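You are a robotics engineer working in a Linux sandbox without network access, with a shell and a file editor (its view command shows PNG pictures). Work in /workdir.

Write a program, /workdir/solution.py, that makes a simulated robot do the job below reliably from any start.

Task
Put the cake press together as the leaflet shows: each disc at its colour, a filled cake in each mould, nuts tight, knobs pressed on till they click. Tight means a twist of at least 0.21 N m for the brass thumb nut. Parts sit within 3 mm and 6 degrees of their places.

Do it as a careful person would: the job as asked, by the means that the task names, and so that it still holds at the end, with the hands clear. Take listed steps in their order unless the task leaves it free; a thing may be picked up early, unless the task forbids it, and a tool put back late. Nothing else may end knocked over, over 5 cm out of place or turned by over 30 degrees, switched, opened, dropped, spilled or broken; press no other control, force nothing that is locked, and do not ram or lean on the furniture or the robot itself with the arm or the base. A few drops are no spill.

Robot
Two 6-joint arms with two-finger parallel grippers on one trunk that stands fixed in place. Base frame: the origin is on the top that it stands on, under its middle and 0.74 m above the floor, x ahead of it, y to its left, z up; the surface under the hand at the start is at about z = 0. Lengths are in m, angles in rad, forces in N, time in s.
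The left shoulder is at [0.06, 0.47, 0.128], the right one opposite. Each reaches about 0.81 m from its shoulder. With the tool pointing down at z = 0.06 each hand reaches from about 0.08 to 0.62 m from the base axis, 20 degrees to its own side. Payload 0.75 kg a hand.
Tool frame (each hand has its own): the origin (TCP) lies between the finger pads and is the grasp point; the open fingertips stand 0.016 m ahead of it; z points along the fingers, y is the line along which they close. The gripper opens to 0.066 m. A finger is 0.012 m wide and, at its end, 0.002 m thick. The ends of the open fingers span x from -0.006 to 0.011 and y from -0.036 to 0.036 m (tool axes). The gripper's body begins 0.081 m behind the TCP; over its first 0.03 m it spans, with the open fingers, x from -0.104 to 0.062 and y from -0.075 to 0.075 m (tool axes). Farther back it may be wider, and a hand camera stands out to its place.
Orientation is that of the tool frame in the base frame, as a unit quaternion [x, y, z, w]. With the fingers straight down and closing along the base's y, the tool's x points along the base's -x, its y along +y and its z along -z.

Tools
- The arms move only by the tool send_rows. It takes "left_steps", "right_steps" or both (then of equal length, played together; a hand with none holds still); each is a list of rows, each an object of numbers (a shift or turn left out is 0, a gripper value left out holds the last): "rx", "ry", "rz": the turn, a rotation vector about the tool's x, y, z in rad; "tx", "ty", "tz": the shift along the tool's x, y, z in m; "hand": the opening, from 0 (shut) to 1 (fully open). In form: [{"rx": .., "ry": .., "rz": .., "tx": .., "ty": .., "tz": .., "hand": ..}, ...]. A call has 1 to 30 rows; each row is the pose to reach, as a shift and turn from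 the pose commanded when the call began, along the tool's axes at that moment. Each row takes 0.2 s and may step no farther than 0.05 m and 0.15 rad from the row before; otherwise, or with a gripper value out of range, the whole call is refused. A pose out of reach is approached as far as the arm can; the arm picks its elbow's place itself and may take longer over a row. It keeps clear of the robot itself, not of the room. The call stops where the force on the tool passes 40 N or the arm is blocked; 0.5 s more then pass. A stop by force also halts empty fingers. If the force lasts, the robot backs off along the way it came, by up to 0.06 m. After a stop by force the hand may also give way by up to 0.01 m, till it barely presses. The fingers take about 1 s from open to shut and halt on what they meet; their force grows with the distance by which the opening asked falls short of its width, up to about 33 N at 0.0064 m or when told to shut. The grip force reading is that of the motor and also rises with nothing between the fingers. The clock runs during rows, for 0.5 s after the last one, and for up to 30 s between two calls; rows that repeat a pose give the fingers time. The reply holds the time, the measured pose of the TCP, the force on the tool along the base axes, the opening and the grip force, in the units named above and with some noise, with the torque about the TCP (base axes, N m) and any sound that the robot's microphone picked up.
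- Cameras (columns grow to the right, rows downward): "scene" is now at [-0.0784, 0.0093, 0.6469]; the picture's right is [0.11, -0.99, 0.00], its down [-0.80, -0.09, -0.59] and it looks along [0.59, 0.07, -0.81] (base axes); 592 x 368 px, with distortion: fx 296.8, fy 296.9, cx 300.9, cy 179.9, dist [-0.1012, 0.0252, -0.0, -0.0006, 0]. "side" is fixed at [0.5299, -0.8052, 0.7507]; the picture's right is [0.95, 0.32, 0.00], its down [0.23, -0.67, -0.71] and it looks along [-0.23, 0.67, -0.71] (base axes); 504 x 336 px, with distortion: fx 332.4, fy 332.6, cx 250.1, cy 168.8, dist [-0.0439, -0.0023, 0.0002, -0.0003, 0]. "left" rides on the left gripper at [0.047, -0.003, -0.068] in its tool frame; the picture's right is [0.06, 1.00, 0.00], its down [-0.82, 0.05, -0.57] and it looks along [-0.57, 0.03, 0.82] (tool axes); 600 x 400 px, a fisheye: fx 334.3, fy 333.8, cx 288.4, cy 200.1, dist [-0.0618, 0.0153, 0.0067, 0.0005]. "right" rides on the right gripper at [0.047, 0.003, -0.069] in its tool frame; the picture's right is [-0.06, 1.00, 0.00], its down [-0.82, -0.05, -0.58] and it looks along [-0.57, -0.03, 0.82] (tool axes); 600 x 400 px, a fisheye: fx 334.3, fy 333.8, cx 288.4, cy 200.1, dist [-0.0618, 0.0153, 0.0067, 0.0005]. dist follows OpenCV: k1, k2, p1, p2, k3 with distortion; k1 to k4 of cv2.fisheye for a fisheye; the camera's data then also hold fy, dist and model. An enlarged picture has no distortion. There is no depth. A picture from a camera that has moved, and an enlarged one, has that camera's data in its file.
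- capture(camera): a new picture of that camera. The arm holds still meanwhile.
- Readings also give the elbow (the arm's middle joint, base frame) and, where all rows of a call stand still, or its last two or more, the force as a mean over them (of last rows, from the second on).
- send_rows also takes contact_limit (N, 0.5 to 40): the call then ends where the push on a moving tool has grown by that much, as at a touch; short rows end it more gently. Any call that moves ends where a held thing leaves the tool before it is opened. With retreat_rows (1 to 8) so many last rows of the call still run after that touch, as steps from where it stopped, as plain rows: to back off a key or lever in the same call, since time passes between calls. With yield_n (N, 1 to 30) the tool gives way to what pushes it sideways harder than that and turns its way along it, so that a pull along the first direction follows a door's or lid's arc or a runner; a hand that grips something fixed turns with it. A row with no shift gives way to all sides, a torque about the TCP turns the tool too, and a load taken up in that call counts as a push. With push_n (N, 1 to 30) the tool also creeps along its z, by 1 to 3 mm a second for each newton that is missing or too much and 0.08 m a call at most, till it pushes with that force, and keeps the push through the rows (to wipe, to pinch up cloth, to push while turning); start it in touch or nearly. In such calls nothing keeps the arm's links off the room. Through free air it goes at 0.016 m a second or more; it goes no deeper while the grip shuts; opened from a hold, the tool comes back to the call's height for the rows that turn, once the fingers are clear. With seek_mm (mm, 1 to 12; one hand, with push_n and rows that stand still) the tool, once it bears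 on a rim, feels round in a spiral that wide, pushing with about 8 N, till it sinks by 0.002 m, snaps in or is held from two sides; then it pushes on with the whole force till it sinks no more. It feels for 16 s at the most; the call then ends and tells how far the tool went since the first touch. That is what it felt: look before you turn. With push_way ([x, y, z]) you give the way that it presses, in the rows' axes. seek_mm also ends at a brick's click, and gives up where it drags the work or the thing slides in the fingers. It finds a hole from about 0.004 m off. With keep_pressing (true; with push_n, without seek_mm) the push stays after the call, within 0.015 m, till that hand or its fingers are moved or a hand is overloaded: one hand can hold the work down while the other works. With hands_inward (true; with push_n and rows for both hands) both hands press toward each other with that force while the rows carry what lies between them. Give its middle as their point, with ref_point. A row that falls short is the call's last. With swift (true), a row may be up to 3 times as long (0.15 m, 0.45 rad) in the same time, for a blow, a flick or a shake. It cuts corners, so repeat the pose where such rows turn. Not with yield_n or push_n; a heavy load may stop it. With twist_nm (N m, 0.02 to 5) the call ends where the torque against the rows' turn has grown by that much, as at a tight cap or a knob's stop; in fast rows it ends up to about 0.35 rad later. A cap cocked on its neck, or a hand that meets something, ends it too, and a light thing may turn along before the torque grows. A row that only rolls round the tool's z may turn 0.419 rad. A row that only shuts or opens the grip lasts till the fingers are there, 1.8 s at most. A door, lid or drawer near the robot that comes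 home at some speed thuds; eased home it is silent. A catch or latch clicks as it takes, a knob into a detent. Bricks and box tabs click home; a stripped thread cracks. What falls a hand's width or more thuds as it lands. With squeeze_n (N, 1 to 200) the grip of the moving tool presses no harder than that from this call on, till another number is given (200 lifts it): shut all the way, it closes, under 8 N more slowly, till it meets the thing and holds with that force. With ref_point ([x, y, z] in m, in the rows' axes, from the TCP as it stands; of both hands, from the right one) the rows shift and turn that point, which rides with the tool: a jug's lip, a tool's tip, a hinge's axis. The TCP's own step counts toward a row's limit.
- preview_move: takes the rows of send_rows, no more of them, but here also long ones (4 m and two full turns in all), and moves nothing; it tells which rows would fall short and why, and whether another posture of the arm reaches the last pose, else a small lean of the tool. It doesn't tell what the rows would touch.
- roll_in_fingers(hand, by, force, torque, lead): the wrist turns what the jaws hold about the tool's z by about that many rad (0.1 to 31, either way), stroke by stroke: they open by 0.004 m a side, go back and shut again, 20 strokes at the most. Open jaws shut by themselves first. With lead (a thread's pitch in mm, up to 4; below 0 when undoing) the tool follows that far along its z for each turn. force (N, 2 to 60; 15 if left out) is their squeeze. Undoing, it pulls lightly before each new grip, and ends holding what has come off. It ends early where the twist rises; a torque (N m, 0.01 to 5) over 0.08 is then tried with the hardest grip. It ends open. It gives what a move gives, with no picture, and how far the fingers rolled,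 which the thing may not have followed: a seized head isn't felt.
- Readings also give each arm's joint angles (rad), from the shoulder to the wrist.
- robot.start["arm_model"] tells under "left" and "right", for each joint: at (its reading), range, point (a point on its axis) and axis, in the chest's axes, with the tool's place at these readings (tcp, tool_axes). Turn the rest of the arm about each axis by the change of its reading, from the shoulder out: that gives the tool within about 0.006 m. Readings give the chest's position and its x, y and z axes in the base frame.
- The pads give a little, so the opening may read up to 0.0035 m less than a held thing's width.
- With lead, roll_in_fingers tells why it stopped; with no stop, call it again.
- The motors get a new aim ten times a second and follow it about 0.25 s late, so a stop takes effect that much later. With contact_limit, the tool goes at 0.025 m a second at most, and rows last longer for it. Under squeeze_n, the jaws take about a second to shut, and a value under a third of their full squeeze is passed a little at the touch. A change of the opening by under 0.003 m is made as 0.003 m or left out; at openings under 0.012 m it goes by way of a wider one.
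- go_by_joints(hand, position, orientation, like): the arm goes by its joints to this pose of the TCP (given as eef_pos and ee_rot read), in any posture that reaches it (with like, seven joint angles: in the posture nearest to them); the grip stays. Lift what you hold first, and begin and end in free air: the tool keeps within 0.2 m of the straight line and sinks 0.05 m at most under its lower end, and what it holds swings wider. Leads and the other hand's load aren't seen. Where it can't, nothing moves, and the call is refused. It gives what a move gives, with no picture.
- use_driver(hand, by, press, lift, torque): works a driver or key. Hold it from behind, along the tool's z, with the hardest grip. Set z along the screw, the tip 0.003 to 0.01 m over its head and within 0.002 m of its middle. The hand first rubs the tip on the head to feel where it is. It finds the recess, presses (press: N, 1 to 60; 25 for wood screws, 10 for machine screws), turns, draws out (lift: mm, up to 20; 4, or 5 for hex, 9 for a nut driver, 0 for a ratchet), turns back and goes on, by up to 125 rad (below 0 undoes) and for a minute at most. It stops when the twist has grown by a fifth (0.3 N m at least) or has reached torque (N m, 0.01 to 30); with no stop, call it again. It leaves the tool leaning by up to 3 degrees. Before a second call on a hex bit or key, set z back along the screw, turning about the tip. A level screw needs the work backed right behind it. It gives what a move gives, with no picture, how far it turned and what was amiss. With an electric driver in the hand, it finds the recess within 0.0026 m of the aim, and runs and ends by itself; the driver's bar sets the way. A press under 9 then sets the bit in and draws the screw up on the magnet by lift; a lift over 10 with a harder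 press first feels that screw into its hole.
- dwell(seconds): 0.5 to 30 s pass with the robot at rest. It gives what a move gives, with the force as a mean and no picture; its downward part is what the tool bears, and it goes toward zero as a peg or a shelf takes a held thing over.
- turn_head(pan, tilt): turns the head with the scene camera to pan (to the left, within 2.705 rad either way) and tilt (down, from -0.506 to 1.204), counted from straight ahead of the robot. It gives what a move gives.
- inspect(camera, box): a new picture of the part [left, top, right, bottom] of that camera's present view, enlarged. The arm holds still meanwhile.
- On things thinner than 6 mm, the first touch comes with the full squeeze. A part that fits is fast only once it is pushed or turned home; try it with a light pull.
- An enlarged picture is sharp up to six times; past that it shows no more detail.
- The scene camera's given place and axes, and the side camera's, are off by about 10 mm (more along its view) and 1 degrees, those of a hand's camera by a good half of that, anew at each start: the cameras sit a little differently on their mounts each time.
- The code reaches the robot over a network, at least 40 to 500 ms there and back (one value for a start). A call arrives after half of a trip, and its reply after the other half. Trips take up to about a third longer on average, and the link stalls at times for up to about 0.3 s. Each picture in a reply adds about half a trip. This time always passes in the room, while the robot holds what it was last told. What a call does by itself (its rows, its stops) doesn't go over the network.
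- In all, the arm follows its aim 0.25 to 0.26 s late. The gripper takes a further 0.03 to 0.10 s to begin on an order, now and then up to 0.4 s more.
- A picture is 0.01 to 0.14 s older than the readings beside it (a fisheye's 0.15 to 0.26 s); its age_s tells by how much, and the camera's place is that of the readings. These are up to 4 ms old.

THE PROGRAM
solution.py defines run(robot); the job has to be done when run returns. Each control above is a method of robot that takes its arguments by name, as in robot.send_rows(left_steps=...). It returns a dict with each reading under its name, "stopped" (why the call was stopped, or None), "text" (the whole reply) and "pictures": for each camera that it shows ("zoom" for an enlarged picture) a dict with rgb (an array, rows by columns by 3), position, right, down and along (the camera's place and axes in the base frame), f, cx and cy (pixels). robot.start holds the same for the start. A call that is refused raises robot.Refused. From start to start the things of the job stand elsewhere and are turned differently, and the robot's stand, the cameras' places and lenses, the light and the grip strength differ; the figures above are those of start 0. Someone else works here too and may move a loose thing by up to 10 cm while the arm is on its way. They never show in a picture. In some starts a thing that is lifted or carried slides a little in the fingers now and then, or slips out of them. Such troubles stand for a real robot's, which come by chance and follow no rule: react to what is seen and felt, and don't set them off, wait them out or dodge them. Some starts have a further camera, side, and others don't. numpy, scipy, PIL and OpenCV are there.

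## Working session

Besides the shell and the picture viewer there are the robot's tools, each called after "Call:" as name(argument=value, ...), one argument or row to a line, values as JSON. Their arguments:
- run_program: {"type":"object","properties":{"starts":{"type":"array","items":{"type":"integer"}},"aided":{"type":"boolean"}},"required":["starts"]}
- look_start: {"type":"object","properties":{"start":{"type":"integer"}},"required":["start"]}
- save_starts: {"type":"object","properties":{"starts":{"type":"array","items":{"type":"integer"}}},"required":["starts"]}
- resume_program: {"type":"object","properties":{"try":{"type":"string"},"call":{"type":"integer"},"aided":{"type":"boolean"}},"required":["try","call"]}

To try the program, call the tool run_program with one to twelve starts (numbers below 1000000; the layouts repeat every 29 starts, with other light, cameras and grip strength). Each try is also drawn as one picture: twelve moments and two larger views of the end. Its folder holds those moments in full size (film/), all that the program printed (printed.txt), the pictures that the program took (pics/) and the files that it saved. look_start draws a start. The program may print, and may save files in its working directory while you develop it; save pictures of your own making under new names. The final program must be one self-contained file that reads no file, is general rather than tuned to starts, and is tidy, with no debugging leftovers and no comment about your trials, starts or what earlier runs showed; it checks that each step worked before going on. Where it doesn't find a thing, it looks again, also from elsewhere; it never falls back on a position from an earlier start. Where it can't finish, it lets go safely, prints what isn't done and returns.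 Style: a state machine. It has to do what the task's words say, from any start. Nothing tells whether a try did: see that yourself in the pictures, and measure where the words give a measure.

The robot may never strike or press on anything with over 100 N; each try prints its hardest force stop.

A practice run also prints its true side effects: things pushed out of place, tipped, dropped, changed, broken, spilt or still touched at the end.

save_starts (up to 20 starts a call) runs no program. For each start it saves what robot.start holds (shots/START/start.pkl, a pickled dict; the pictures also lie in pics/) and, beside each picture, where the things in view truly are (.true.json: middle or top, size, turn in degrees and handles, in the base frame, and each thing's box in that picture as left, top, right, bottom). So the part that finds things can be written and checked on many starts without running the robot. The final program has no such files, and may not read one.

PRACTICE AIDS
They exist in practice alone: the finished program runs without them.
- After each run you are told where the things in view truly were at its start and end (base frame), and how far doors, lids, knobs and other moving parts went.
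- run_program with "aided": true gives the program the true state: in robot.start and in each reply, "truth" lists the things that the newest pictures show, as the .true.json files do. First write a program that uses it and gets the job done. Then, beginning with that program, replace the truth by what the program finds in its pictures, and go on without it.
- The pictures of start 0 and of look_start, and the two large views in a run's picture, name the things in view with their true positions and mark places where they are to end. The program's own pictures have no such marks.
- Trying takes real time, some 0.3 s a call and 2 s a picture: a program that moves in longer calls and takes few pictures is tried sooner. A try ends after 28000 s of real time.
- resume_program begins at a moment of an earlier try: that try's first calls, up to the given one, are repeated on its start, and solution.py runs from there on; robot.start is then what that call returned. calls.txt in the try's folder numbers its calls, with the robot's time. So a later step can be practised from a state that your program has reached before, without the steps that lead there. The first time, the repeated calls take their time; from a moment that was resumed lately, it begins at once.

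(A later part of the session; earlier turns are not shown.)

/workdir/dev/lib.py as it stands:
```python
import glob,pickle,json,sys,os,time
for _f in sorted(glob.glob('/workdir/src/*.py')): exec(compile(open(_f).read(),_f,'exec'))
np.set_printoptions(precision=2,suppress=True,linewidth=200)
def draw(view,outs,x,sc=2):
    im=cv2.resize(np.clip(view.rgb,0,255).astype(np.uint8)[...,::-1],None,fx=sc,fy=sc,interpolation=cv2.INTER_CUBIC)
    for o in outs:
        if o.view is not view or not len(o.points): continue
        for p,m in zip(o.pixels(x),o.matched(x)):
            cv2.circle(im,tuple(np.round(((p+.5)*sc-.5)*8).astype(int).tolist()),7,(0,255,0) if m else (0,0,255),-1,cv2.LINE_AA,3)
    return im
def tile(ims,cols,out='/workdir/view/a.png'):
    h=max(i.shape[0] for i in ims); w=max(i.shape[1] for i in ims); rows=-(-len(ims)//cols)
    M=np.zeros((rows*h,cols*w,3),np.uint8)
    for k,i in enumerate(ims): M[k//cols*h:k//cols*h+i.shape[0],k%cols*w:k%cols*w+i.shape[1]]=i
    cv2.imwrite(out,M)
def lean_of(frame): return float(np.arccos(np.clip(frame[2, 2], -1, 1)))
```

View /workdir/view/a.png

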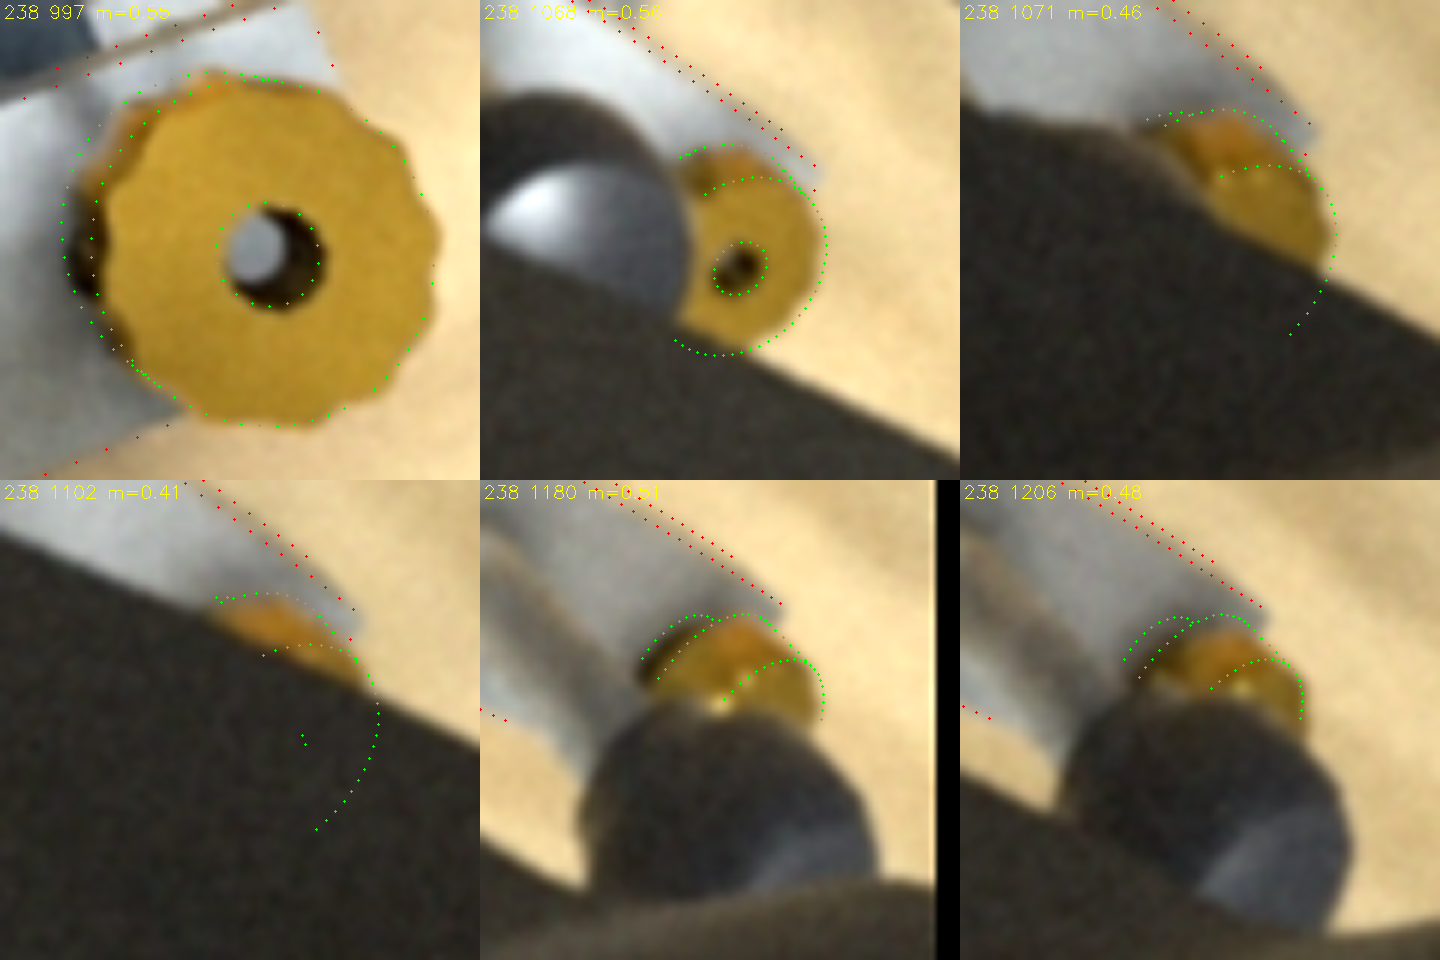

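```bash
cd /workdir; cmp solution.py dev/solution_097.py && echo same; ls src; wc -l src/*
```

```text
same
00_head.py
10_geometry.py
20_shapes.py
25_parts.py
30_vision.py
35_measure.py
40_arm.py
50_bench.py
60_plan.py
70_machine.py
    15 src/00_head.py
    71 src/10_geometry.py
   154 src/20_shapes.py
   216 src/25_parts.py
   212 src/30_vision.py
   384 src/35_measure.py
   350 src/40_arm.py
   151 src/50_bench.py
   365 src/60_plan.py
   682 src/70_machine.py
  2600 total
```

```bash
cd /workdir/dev && timeout 550 python cakes.py 098 229:250,-35 230:300,-35 231:300,-35 232:300,-35 233:300,15 234:300,65 235:300,-35 236:300,-35 237:300,-35 238:300,-35 239:250,15 240:250,-85; ls view/a.png
```

```text
ls: cannot access 'view/a.png': No such file or directory
```

```bash
cd /workdir/dev; cat cakes.py; ls view 2>/dev/null | head; ls /workdir/view | head; ls /workdir/runs | tail -30
```

```text
"""cakes.py RUN start:x,y ...: last hand picture of each cake in its mould (self-contained runs)"""
from lib import *
import re
ims=[]
for a in sys.argv[2:]:
    s,xy=a.split(':'); px,py=[float(v)*MM for v in xy.split(',')]; d='/workdir/runs/%s_start%s'%(sys.argv[1],s)
    fs=sorted([f for f in glob.glob(d+'/pics/*.json') if re.search(r'\d+_(left|right).json',f)],key=lambda f:int(os.path.basename(f).split('_')[0]))
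    got={}
    for f in fs:
        j=json.load(open(f)); e=np.array(j['position'])
        for i,y in enumerate(STATIONS):
            c=np.array([px,py+y*MM,0.056]); w=c-e
            if not(0.125<-w[2]<0.175 and length(w[:2])<0.1): continue
            j['rgb']=cv2.imread(f[:-4]+'png')[...,::-1]; v=View(j); p=v.project(c)
            if not(abs(p[0]-288)<90 and 60<p[1]<360): continue
            x,yy=np.int32(p); patch=v.rgb[yy-12:yy+12,x-12:x+12].reshape(-1,3); col=np.median(patch,0)*v.gain
            if hue_gap(col,PASTRY)<0.12 and col.max()>0.2 and col[2]<0.72*col[1]:
                im=np.pad(j['rgb'],((100,100),(100,100),(0,0)))[yy:yy+200,x:x+200][...,::-1].copy()
                cv2.putText(im,'%s %d #%s'%(s,i,os.path.basename(f).split('_')[0]),(3,14),0,.45,(0,255,255),1); got[i]=im
    ims+=[got.get(i,np.zeros((200,200,3),np.uint8)) for i in range(3)]
tile(ims,6)
a.png
b.png
levels_1798819615027678346.npy
levels_1798819625878988369.npy
levels_1798819637980629958.npy
levels_1798819640885040145.npy
levels_1798819642166925618.npy
levels_1798819647719895897.npy
levels_1798819649051566018.npy
levels_1798819651951106085.npy
093_start209
094_start209
095_start209
096_start209
097_start217
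097_start218
097_start219
097_start220
097_start221
097_start222
097_start223
097_start224
097_start225
097_start226
097_start227
097_start228
098_start229
098_start230
098_start231
098_start232
098_start233
098_start234
098_start235
098_start236
098_start237
098_start238
098_start239
098_start240
099_start238
100_start238
```

```bash
cd /workdir; cat src/70_machine.py
```

```text
# ---------------------------------------------------------------------------
# The state machine
# ---------------------------------------------------------------------------

State = Enum("State", """
    CLEAR_VIEW SURVEY CALIBRATE SEARCH
    CHOOSE APPROACH GRASP CARRY ALIGN ENTER LOWER SET_DOWN RELEASE VERIFY CENTRE ACCEPT
    CHECK_MOULD LIFT_CAKE SINK_CAKE VIEW_CAKE VERIFY_CAKE LEVEL_CAKE CENTRE_CAKE
    PERCH_NUT SCREW TIGHTEN
    BRACE_ROD PRESS
    INSPECT RECOVER GIVE_UP DONE
""")

HEAD_TILT = 1.09
# Where a hand looks at the plate from to learn its geometry: x, y to its own side, z, pitch, roll.
LOOKOUTS = ((0.28, 0.36, 0.26, 0.0, 0.0), (0.43, 0.30, 0.21, 0.0, 0.25), (0.45, 0.14, 0.20, 0.2, 0.0),
            (0.30, 0.17, 0.27, 0.3, -0.25), (0.14, 0.24, 0.20, 0.0, 0.2), (0.16, 0.06, 0.23, 0.2, -0.2),
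            (0.20, -0.03, 0.19, 0.0, 0.0))
JOBS = [(kind, index) for kind in KINDS for index in range(len(kind.places))]
PATIENCE = 8            # setbacks with one part before giving up
NUDGES = 5              # tries to centre a part that has play
PITCH = 0.00125
WRIST_FRICTION = 0.06   # N m of the torque reading that do not reach the nut
TIGHT = 0.21
AIMED_TORQUE = 0.27


def park_pose(arm):
    return pose(DOWNWARD, (0.28, 0.5 * arm.side, 0.288))


class Assembly:
    """Each state is the method of its name, and returns the next state."""

    def __init__(self, robot):
        self.robot = robot
        self.bench = Bench(robot)
        self.arms = [Arm(robot, hand) for hand in SHOULDERS]
        self.arm = None        # the arm at work; the other one is parked, or braces a rod
        self.job = None        # the kind of part and the index of the place that is being filled
        self.transfer = None
        self.stance = None
        self.grasped = None    # the held part as it sat when the fingers closed
        self.brace = None
        self.tight = False
        self.setbacks = Counter()   # for each job
        self.failures = Counter()   # for each grip, in the present job
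        self.nudges = 0
        self.unchecked = set()      # moulds into which a cake may have fallen
        self.state = State.CLEAR_VIEW

    def step(self):
        try:
            self.state = getattr(self, self.state.name.lower())()
        except self.troubles as trouble:
            print(f"Setback in {self.state.name}: {trouble}")
            self.setbacks[self.job] += 1
            if self.transfer:
                self.failures[self.transfer.grip, self.transfer.pick.arm] += 1
            self.state = State.RECOVER if self.setbacks[self.job] < PATIENCE + 3 else State.GIVE_UP

    # -- Helpers -------------------------------------------------------------

    @property
    def troubles(self):
        """What may end a step early: a failed check, a refused call or a fit that breaks down."""
        return Setback, self.robot.Refused, ValueError

    @property
    def fastened(self):
        return self.arm.clicked if self.job[0] is KNOB else self.tight

    @property
    def aside(self):
        """How far beside its aim a part is tried: not at all at first, then another way after each catch."""
        return rotation(GOLDEN_ANGLE * self.nudges * UP) @ (MM * bool(self.nudges), 0, 0)

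    def nudge(self, complaint):
        """Counts one more small correction; too many of them are a setback."""
        self.nudges = (self.nudges + 1) % (NUDGES + 1)
        if not self.nudges:
            raise Setback(complaint)

    def travel(self, arm, goal, legs=3):
        """Takes the tool up, across and down to the goal, or so many legs of that way."""
        hands = [Thing(GRIPPER, other.tool) for other in self.arms if other is not arm]
        arm.relax()
        arm.follow(np.vstack(plan_way(arm, goal, self.bench.things + hands)[:legs]))

    def use(self, arm):
        """Parks the arm at work, unless it is this one."""
        if self.arm not in (arm, None):
            self.travel(self.arm, park_pose(self.arm))
        self.arm = arm

    def lookouts(self):
        """Takes the arm at work round the plate, and yields a picture from each side."""
        arm = self.arm
        for x, y, z, pitch, roll in LOOKOUTS:
            place = np.array([x, y * arm.side, z])
            way = self.bench.plate.place - place
            turn = Rotation.from_euler("ZYX", (np.arctan2(way[1], way[0]), pitch, roll * arm.side))
            self.travel(arm, pose(turn.as_matrix() @ DOWNWARD, place))
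            yield arm.look()

    def find_part(self):
        """Measures the part that is to be taken and moves the stance with it. Tells whether it rests as thought."""
        part, long = self.transfer.part, self.transfer.part.kind is BAR
        view, others = self.arm.look(), self.bench.all_but(part)
        trials = twists(x=span(0.008, 0.001), y=span(0.008, 0.001), rz=span(8 * DEG * part.on_side, 4 * DEG))
        if long:
            trials = twists(x=span(0.008, 0.001), y=span(0.12, 0.002), rz=span(3 * DEG, DEG))
        seen = measure(part, view, (0.01, 0.01 + 0.1 * long, 0.0005, 0, 0, 0.1 * (long or part.on_side)), others,
                       rotation(yaw_of(part.frame) * UP), trials=trials, tries=3)
        seen = sharpened(seen, view)
        if seen.match < SURE and part.kind.rests:
            turned = best_pose(part, view, others)
            if turned.match > max(seen.match + 0.08, 0.5):
                seen = turned
        if seen.match < 0.4 or length(seen.centre - part.centre) > 0.015:
            self.bench.loose.remove(part)
            self.bench.ghosts.append(part)
            raise Setback(f"the {part.kind.name} is not where it was")
        turn = difference(seen.frame, part.frame)[3:] if long else np.cross(part.axis, seen.axis)
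        as_thought = seen.axis @ part.axis > 0.98 and abs(seen.centre[2] - part.centre[2]) < 0.003
        frame = nudged(part.frame, np.r_[seen.place - part.place, turn]) if as_thought else seen.frame
        self.stance = replace(self.stance, way=frame @ inverse(part.frame) @ self.stance.way)
        part.frame = frame
        return as_thought

    def find_held(self, view):
        """Measures how the part sits in the fingers. Tells whether it was made out."""
        arm, kind, tool = self.arm, self.arm.held.kind, self.arm.tool
        if arm.empty:
            raise Setback(f"the {kind.name} has slipped out of the fingers")
        part = part_in_fingers(self.grasped.moved(tool), view, tool)
        if part.match > 0.4 and arm.grips(self.transfer.grip.width):
            arm.held = part.moved(inverse(tool))
            return True
        if self.transfer.final:
            raise Setback(f"the {kind.name} is not in the fingers as it was")
        return False

    def tool_over(self, seat, height):
        """The tool's pose that holds the part at a height over its seat, turned as it is to rest there."""
        yaw = yaw_of(inverse(seat) @ self.arm.tool @ self.arm.held.frame)
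        if self.arm.held.kind is BAR:
            yaw = np.pi * round(yaw / np.pi)
        return shifted(seat, height * UP) @ upright(0, 0, 0, yaw) @ inverse(self.arm.held.frame)

    def receiver(self):
        """The seated part that the held one has to go onto, if there is one."""
        kind, index = self.job
        below = {MOULD: DISC, CAKE: MOULD, PLUNGER: MOULD}.get(kind)
        return self.bench.seated.get((below, index)) if self.transfer.final else None

    def find_receiver(self, view):
        receiver = self.receiver()
        if receiver:
            others = self.bench.fixtures + ([self.arm.held.moved(self.arm.tool)] if self.arm.held else [])
            seen = in_place(receiver, view, others)
            if seen.match > 0.6 and length(seen.place[:2] - self.transfer.goal[:2, 3]) < 0.003:
                receiver.frame = seen.frame

    def aim_point(self):
        """Where the held part has to go."""
        goal, receiver = self.transfer.goal.copy(), self.receiver()
        if receiver:
            goal[:2, 3] = receiver.place[:2]
        if self.job[0] is BAR and self.transfer.final:
            rods = [self.bench.strays(self.bench.seated[PLUNGER, index], index)[1] for index in range(len(STATIONS))]
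            goal[:2, 3] += (np.min(rods, 0) + np.max(rods, 0)) / 2
        if self.brace:
            clamp = self.brace.arm.tool
            goal[:3, 3] = apply(clamp, apply(inverse(clamp), goal[:3, 3]) * (1, 0, 1))
        return goal

    def fingertips_at(self, place):
        """The tool's pose, turned as in the present stance, that has the fingertips at a place."""
        return pose(self.stance.tool[:3, :3], place) @ pose(place=-TIP_MIDDLE)

    def hand_over(self):
        """Notes that the held part now rests where it is."""
        part = self.transfer.part = replace(self.arm.held.moved(self.arm.tool), shape=self.arm.held.kind.shape)
        self.bench.loose.append(part)
        self.arm.held = None

    def hover_over(self, mould, *contents):
        """Brings the hand that can look into the mould most steeply over it."""
        stance = easiest_pick(self.arms, mould, self.bench.all_but(mould, *contents))
        if stance is None:
            raise Setback("no hand gets over the mould")
        self.stance = stance
        self.use(stance.arm)
        self.arm.open(stance.opening)
        self.travel(self.arm, shifted(stance.gate, 0.025 * UP))

    def regrip_nut(self, forward=0.0):
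        """Lets go of the nut, rolls the wrist back and centres on it. Returns its height over its seat."""
        arm, nut, seat = self.arm, self.transfer.part, self.transfer.goal
        arm.open(NUT.width + 0.01)
        arm.roll(arm.limits[0, 5] + 0.03 - arm.joints[5], 0.4)
        seen = nut_on_stud(nut, seat, arm.look())
        if seen.match < 0.45:
            nut.match = 0
            raise Setback("the nut is not seen on its stud")
        nut.frame = seen.frame
        if nut.tilt > COCKED:
            raise Setback("the nut hangs askew on its stud")
        arm.settle(upright(*nut.place, yaw_of(arm.tool) + np.pi) @ upright(forward, 0) @ Grip(NUT).tool, 0.8 * MM, 3)
        return nut.place[2] - seat[2, 3]

    def withdraw_brace(self):
        if self.brace:
            arm = self.brace.arm
            arm.open(self.brace.opening)
            self.travel(self.arm, park_pose(self.arm))
            arm.relax()
            if length(difference(arm.tool, self.brace.tool)[:3]) < 0.03:
                arm.follow(arm.joints_for(self.brace.way[1:]))
            self.travel(arm, park_pose(arm))
            self.brace = None

    def find_placed(self):
        """The part that has just been set down, as the best of up to three pictures shows it."""
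        arm, part, goal, final = self.arm, self.transfer.part, self.transfer.goal, self.transfer.final
        kind = part.kind
        perch = kind.perch * (final and not self.fastened)
        tilt = 0.02 * (kind in (PLUNGER, BAR))
        spread = (0.003, 0.003, 0.002 * final, tilt, tilt, 0.02 * (kind is BAR or part.on_side))
        trials = twists(x=span(0.005, 0.001), y=span(0.005, 0.001), z=span(perch / 2, 0.001))
        part.frame = pose(goal[:3, :3], (*part.place[:2], goal[2, 3] + perch / 2))
        sights = []
        while len(sights) < 3:
            if sights:
                arm.follow(climb(arm, arm.tool, arm.tool[2, 3] + 0.02))
            sights.append(measure(part, arm.look(), spread, self.bench.things, trials=trials, tries=3))
            if sights[-1].match > 0.55 and sights[-1].place[2] < goal[2, 3] + perch + 0.002:
                return sights[-1]
        return best_of(sights)

    # -- States --------------------------------------------------------------

    def clear_view(self):
        for arm in self.arms:
            arm.read(self.robot.go_by_joints(hand=arm.hand, position=park_pose(arm)[:3, 3].tolist(),
                                             orientation=[0, 1, 0, 0]))
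        self.robot.turn_head(pan=0.0, tilt=HEAD_TILT)
        return State.SURVEY

    def survey(self):
        bench = self.bench
        first = bench.plate is None
        self.use(None)
        plan = bench.overview()
        bench.loose = [part for part in bench.loose
                       if (part.match and bench.on_plate(part)) or bench.confirms(plan, part)]
        if first:
            bench.read_marks(plan)
            bench.find_leaflet(plan)
        bench.take_stock(plan)
        if first:
            bench.find_tray()
        return State.CALIBRATE

    def calibrate(self):
        for arm in self.arms[::-1]:
            if len(arm.geometry.sightings) >= 5:
                continue
            self.use(arm)
            pictures = []
            for opening in (0.02, FULL_OPENING):
                arm.open(opening)
                pictures.append((arm.capture(), arm.opening))
            arm.geometry.learn_mount(pictures)
            for view in self.lookouts():
                limit = (9 if len(arm.geometry.sightings) < 1 else 3) * DEG
                trials = twists(rx=span(limit, 0.5 * DEG), ry=span(limit, 0.5 * DEG),
                                rz=span(limit / 2, 1.5 * DEG), z=span(limit / 12, 0.012))
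                landmarks = [self.bench.plate, *self.bench.loose]
                motion, match, covariance = register(landmarks, view, view.camera, [0.02] * 3 + [0.1] * 3,
                                                     self.bench.things, trials, 3, 3)
                if match > 0.5:
                    arm.geometry.learn(arm.readings, inverse(motion) @ view.camera, covariance)
            if len(arm.geometry.sightings) < 5:
                raise Setback(f"the {arm.hand} hand's camera did not make out the table")
        return State.SEARCH

    def search(self):
        """Looks with the hands for whatever the head has not found."""
        for arm in self.arms:
            if not self.bench.complete:
                self.use(arm)
                for view in itertools.chain([arm.look()], self.lookouts()):
                    self.bench.take_stock(from_above([view]))
                    if self.bench.complete:
                        break
        return State.CHOOSE

    def choose(self):
        bench = self.bench
        jobs = [job for job in JOBS if job not in bench.seated]
        if not jobs:
            return State.INSPECT
        kind, index = self.job = jobs[0]
        if self.setbacks[self.job] >= PATIENCE:
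            return State.GIVE_UP
        if kind is CAKE and index in self.unchecked:
            return State.CHECK_MOULD
        parts = [part for part in bench.loose if part.kind is kind]
        if kind is DISC:
            parts = [part for part in parts
                     if np.argmin([hue_gap(part.colour, mark) for mark in bench.marks]) == index]
        self.transfer = parts and plan_transfer(self.arms, bench, parts, index, self.failures)
        if not self.transfer:
            raise Setback(f"no {kind.name} can be taken")
        return State.APPROACH

    def approach(self):
        self.stance = self.transfer.pick
< truncated lines 323-361 >
...)
        arm.shut(200)
        if not arm.grips(PLUNGER.width):
            raise Setback("the fingers missed the plunger's rod")
        return State.CARRY if self.arm.held else State.APPROACH

    def carry(self):
        """Takes the part over its goal leg by leg, with a look before each at whether it has slid."""
        arm, transfer = self.arm, self.transfer
        for legs in (1, 2, 3):
            seen = self.find_held(arm.look())
            stance = place_stance(arm, transfer.grip, transfer.goal, transfer.final,
                                  with_brace(self.bench.things, transfer.brace))
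            if stance is None:
                raise Setback(f"the {arm.held.kind.name} cannot be set down as it is held")
            self.stance = stance
            if legs == 3 and not seen:
                return State.SET_DOWN
            self.travel(arm, stance.gate, legs)
        return State.ALIGN

    def align(self):
        arm, kind, final = self.arm, self.arm.held.kind, self.transfer.final
        for _ in range(1 + final):
            view = arm.look()
            if not self.find_held(view):
                return State.SET_DOWN
            self.find_receiver(view)
            arm.settle(self.tool_over(self.aim_point(), (kind.entry - kind.seat) * final + 0.003),
                       (0.5 if final else 2) * MM)
        if final and kind in (CAKE, NUT):
            return State.SINK_CAKE if kind is CAKE else State.PERCH_NUT
        return State.ENTER if final and kind.halts else State.LOWER

    def set_down(self):
        """Feels the way down to the table with a part that is not made out in the fingers."""
        arm = self.arm
        arm.sink_till_touch(arm.tool[2, 3] - self.stance.tool[2, 3])
        self.hand_over()
        return State.RELEASE

    def enter(self):
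        """Eases the part onto what takes it, a little aside after each catch, and then centres them together."""
        arm, kind = self.arm, self.arm.held.kind
        for height in np.subtract(kind.halts, kind.seat):
            goal = shifted(self.tool_over(self.aim_point(), height), self.aside)
            arm.settle(goal, 0.6 * MM, 2)
            if arm.tool[2, 3] - goal[2, 3] > 0.003:
                self.nudge(f"the {kind.name} keeps catching on the way down")
                return State.ALIGN
        self.nudges = 0
        arm.settle(self.tool_over(self.transfer.goal, height), 0.5 * MM, 3)
        return State.LOWER

    def lower(self):
        arm, kind, final = self.arm, self.arm.held.kind, self.transfer.final
        goal = self.tool_over(self.transfer.goal if kind.halts else self.aim_point(), kind.perch * final - 0.001)
        arm.move_straight(goal)
        if arm.tool[2, 3] - goal[2, 3] > 0.003:
            if not final:
                return State.SET_DOWN
            arm.settle(goal, 1.5 * MM, 3)
        if arm.tool[2, 3] - goal[2, 3] > 0.004:
            raise Setback(f"the {kind.name} does not go down into its place")
        self.hand_over()
        return State.RELEASE

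    def release(self):
        arm, part = self.arm, self.transfer.part
        arm.open(self.stance.opening)
        arm.follow(climb(arm, arm.tool, part.place[2] + part.kind.height + TIP + 0.015))
        if self.brace and self.fastened:
            self.brace.arm.open(self.brace.opening)
        return State.VERIFY

    def verify(self):
        if self.job[0] is NUT and self.transfer.final and not self.fastened:
            return State.SCREW
        part, seen = self.transfer.part, self.find_placed()
        kind, error = part.kind, seen.place - self.transfer.goal[:3, 3]
        if seen.match > 0.35:
            part.frame = seen.frame
        if not self.fastened:
            if seen.match <= 0.35:
                part.match = 0
                raise Setback(f"the {kind.name} is not where it was put")
            if not self.transfer.final:
                return State.CHOOSE
            if length(error[:2]) > 0.005 or error[2] > kind.perch + 0.004:
                raise Setback(f"the {kind.name} does not sit in its place")
            if kind is KNOB:
                return State.PRESS if self.brace else State.BRACE_ROD
        askew = seen.match > 0.5 and length(self.bench.strays(part, self.job[1])).max() > kind.leeway
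        return State.CENTRE if askew and self.nudges < NUDGES else State.ACCEPT

    def check_mould(self):
        """After a mishap with a cake, looks whether one is in the mould that is to be filled."""
        bench, index = self.bench, self.job[1]
        mould = bench.seated[MOULD, index]
        inside = [part for part in bench.loose if length(part.centre[:2] - mould.place[:2]) < 0.02]
        self.hover_over(mould, *inside)
        view = self.arm.look()
        if in_place(mould, view, bench.fixtures).match < 0.3:
            raise Setback("the mould is not seen in its place")
        cake = cake_in(mould, view)
        self.unchecked.remove(index)
        self.nudges = 0
        if cake is None:
            return State.CHOOSE
        bench.loose = [part for part in bench.loose if part not in inside] + [cake]
        self.transfer = Transfer(cake, Grip(CAKE), self.stance, bench.seat_of(CAKE, index), final=True, cost=0)
        return State.LIFT_CAKE if cake.fallen else State.VERIFY_CAKE

    def lift_cake(self):
        """Reaches for the faces of a cake that stands on its edge in the mould, to turn it over on the table."""
        arm, cake, mould = self.arm, self.transfer.part, self.receiver()
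        for _ in range(2):
            self.stance = pinch_stance(arm, self.bench, mould, cake)
            arm.open(self.stance.opening)
            self.travel(arm, self.stance.gate)
            cake.frame = cake_on_edge(mould, arm.look()).frame
        arm.settle(self.stance.way[1], 0.8 * MM)
        self.transfer = replace(self.transfer, grip=Grip(CAKE, flat=True), pick=self.stance, final=False)
        return State.GRASP

    def sink_cake(self):
        """Lets go of the cake as low as the fingers can open in the mould, so that it has no room to turn over."""
        arm, goal = self.arm, self.tool_over(self.aim_point(), 0)
        goal[2, 3] += CAKE.entry - 0.0055 - apply(goal, FINGER_BALLS[:, :3])[:, 2].min()
        arm.settle(goal, 0.8 * MM, 3)
        for _ in range(4):
            arm.open(arm.opening + 0.0025)
            arm.shut(CAKE.squeeze)
            if not arm.grips(CAKE.width):
                if not arm.empty:
                    arm.open(arm.opening + 0.006)
                self.hand_over()
                arm.follow(climb(arm, arm.tool, arm.tool[2, 3] + 0.025))
                return State.VIEW_CAKE
            goal[2, 3] = arm.tool[2, 3] + 0.0015
            arm.move_straight(goal)
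        raise Setback("the cake does not leave the fingers")

    def view_cake(self):
        self.hover_over(self.receiver(), self.transfer.part)
        return State.VERIFY_CAKE

    def verify_cake(self):
        cake, mould, view = self.transfer.part, self.receiver(), self.arm.look()
        before = mould.frame
        self.find_receiver(view)
        self.stance = replace(self.stance, way=mould.frame @ inverse(before) @ self.stance.way)
        seen = cake_in(mould, view)
        if seen is None:
            self.bench.loose.remove(cake)
            raise Setback("there is no cake in the mould")
        cake.frame = seen.frame
        if cake.fallen:
            raise Setback("the cake stands on its edge in the mould")
        error = length(seen.place - self.transfer.goal[:3, 3])
        if self.nudges and seen.match > 0.6 and error < (CAKE.leeway if self.nudges < NUDGES else 0.003):
            return State.ACCEPT
        self.nudge("the cake does not lie right in its mould")
        return State.LEVEL_CAKE if seen.match <= 0.6 and self.nudges % 2 else State.CENTRE_CAKE

    def level_cake(self):
        """A cake that hangs askew in its mould looks off centre: the fingertips press that side down."""
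        arm, cake, seat = self.arm, self.transfer.part, self.transfer.goal[:3, 3]
        top = self.fingertips_at(seat + 0.012 * unit(cake.place - seat) + (CAKE.height + 0.002) * UP)
        arm.open(0)
        for height in (0.035, 0, 0.035):
            arm.move_straight(shifted(top, height * UP))
        return State.VIEW_CAKE

    def centre_cake(self):
        """Rocks the mould on its disc to all sides, so that its wall sweeps the cake to the disc's middle."""
        arm, stance, mould, seat = self.arm, self.stance, self.receiver(), self.transfer.goal[:3, 3]
        way, shift = unit(seat - self.transfer.part.place), (seat - mould.place) * (1, 1, 0)
        arm.settle(stance.tool, 0.8 * MM)
        arm.shut(200)
        for quarters in (2, 1, 3, 0):
            side = rotation(quarters * np.pi / 2 * UP) @ way
            rocked = pose(rotation(4 * DEG * np.cross(UP, side)), seat + 0.0012 * side + 0.003 * UP)
            arm.move_straight(rocked @ shifted(stance.tool, shift - seat))
            arm.push(arm.tool, 1.5 * side)
        mould.frame = shifted(mould.frame, shift)
        arm.settle(shifted(stance.tool, shift), 0.8 * MM, 3)
        arm.open(stance.opening)
        arm.move_straight(stance.gate)
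        return State.VIEW_CAKE

    def perch_nut(self):
        """Sets the nut on the start of its thread, a little aside after each catch on the top of the stud."""
        arm = self.arm
        goal = shifted(self.tool_over(self.aim_point(), NUT.perch - 0.001), self.aside)
        if self.nudges:
            arm.settle(shifted(goal, 0.007 * UP), 0.5 * MM, 3)
        for _ in range(2):
            if arm.tool[2, 3] - goal[2, 3] > 0.002:
                arm.move_straight(goal)
        self.find_held(arm.look())
        if arm.tool[2, 3] - goal[2, 3] > 0.002 or arm.held.moved(arm.tool).tilt > COCKED:
            self.nudge("the nut keeps catching on the top of its stud")
            return State.ALIGN
        self.nudges = 0
        self.hand_over()
        return State.RELEASE

    def screw(self):
        """Runs the nut down stroke by stroke till it meets the bar."""
        arm = self.arm
        for _ in range(16):
            near = self.regrip_nut() < PITCH + 0.0006
            arm.shut(200 if near else 12)
            angle = min(arm.limits[1, 5] - 0.03 - arm.joints[5], 4.4 if near else 6)
            reply = arm.roll(angle, 0.15 if near else 0.4, 0.8 * PITCH * angle / (2 * np.pi), twist_nm=0.07)
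            if near and reply["stopped"]:
                return State.TIGHTEN
        raise Setback("the nut does not run down")

    def tighten(self):
        """Twists on in small steps till the wrist reads enough torque, or the fingers slip round."""
        arm = self.arm
        self.regrip_nut(PAD[0])
        arm.shut(200)
        joints, torques, reached = arm.joints, [0.0, 0.0], 0.0
        while reached < AIMED_TORQUE and len(torques) < 50:
            joints[5] += 0.018
            torques.append(arm.send([arm.aim(joints, 0)] * 2)[arm.hand + "_moment"][2] - WRIST_FRICTION)
            reached = max(reached, np.mean(torques[-3:]))
        if reached < TIGHT + 0.02:
            raise Setback("the nut is not tight yet")
        self.tight = True
        return State.RELEASE

    def press(self):
        """Bears down on the knob with the fingertips, harder and harder, till it is heard to snap on."""
        arm, knob = self.arm, self.transfer.part
        top = self.fingertips_at(knob.place + KNOB.height * UP)
        arm.open(0.013)
        arm.settle(shifted(top, 0.008 * UP), 0.6 * MM)
        arm.move_straight(shifted(top, 0.001 * UP))
        start = aim = arm.tool
        for force in range(5, 34, 2):
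            if self.fastened or arm.tool[2, 3] < start[2, 3] - 0.007:
                break
            arm.push(aim, -force * UP)
            aim = shifted(aim, difference(start, arm.tool)[:3] * (1, 1, 0))
        arm.move_straight(shifted(top, 0.015 * UP))
        if not self.fastened:
            raise Setback("the knob did not click")
        return State.RELEASE

    def centre(self):
        """Lifts a plunger a little, by its rod or its knob, and lets it down upright in the middle."""
        arm, part, tool = self.arm, self.transfer.part, self.stance.tool
        self.nudges += 1
        arm.settle(shifted(tool, (*self.bench.strays(part, self.job[1]).mean(0), 0)), 0.6 * MM)
        arm.shut(200)
        arm.settle(shifted(tool, 0.003 * UP), 0.5 * MM)
        return State.RELEASE

    def accept(self):
        self.withdraw_brace()
        self.bench.loose.remove(self.transfer.part)
        self.bench.seated[self.job] = self.transfer.part
        self.failures, self.nudges, self.tight = Counter(), 0, False
        for arm in self.arms:
            arm.clicked = False
        return State.CHOOSE

    def inspect(self):
        """A last look at the whole press, with the hands clear."""
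        self.use(None)
        plan = self.bench.overview()
        for (kind, index), part in self.bench.seated.items():
            if kind in (BAR, NUT, KNOB) and not self.bench.confirms(plan, part):
                print(f"Not confirmed by the last look: {kind.name} {index + 1}")
        return State.DONE

    def recover(self):
        """Tries again with a part that is still held, puts it back, or clears the hands for a new look."""
        arm, count = self.arm, self.setbacks[self.job]
        if arm is None:
            return State.SURVEY
        arm.relax()
        if arm.held and not arm.empty and not self.fastened:
            self.withdraw_brace()
            if count % 2 == 0 or count >= PATIENCE:
                goal = resting_place(self.arms, self.bench, self.transfer)
                self.transfer = replace(self.transfer, goal=goal, final=False, brace=None)
            return State.BRACE_ROD if self.transfer.brace else State.CARRY
        if arm.held and self.fastened:
            self.hand_over()
        arm.held = None
        if self.job and self.job[0] is CAKE:
            self.unchecked = set(range(len(STATIONS)))
        if self.stance:
            arm.open(self.stance.opening)
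        self.withdraw_brace()
        return State.ACCEPT if self.job and self.fastened else State.SURVEY

    def give_up(self):
        """Sets down what is held, clears the hands and tells what is not done."""
        for arm in self.arms:
            with suppress(*self.troubles):
                if arm.held:
                    arm.sink_till_touch()
                    arm.open(self.stance.opening)
                    arm.held = None
        for clear in (self.withdraw_brace, partial(self.use, None)):
            with suppress(*self.troubles):
                clear()
        print("Not done:", ", ".join(f"{kind.name} {index + 1}" for kind, index in JOBS
                                     if (kind, index) not in self.bench.seated))
        return State.DONE


def run(robot):
    assembly = Assembly(robot)
    while assembly.state is not State.DONE:
        assembly.step()
```

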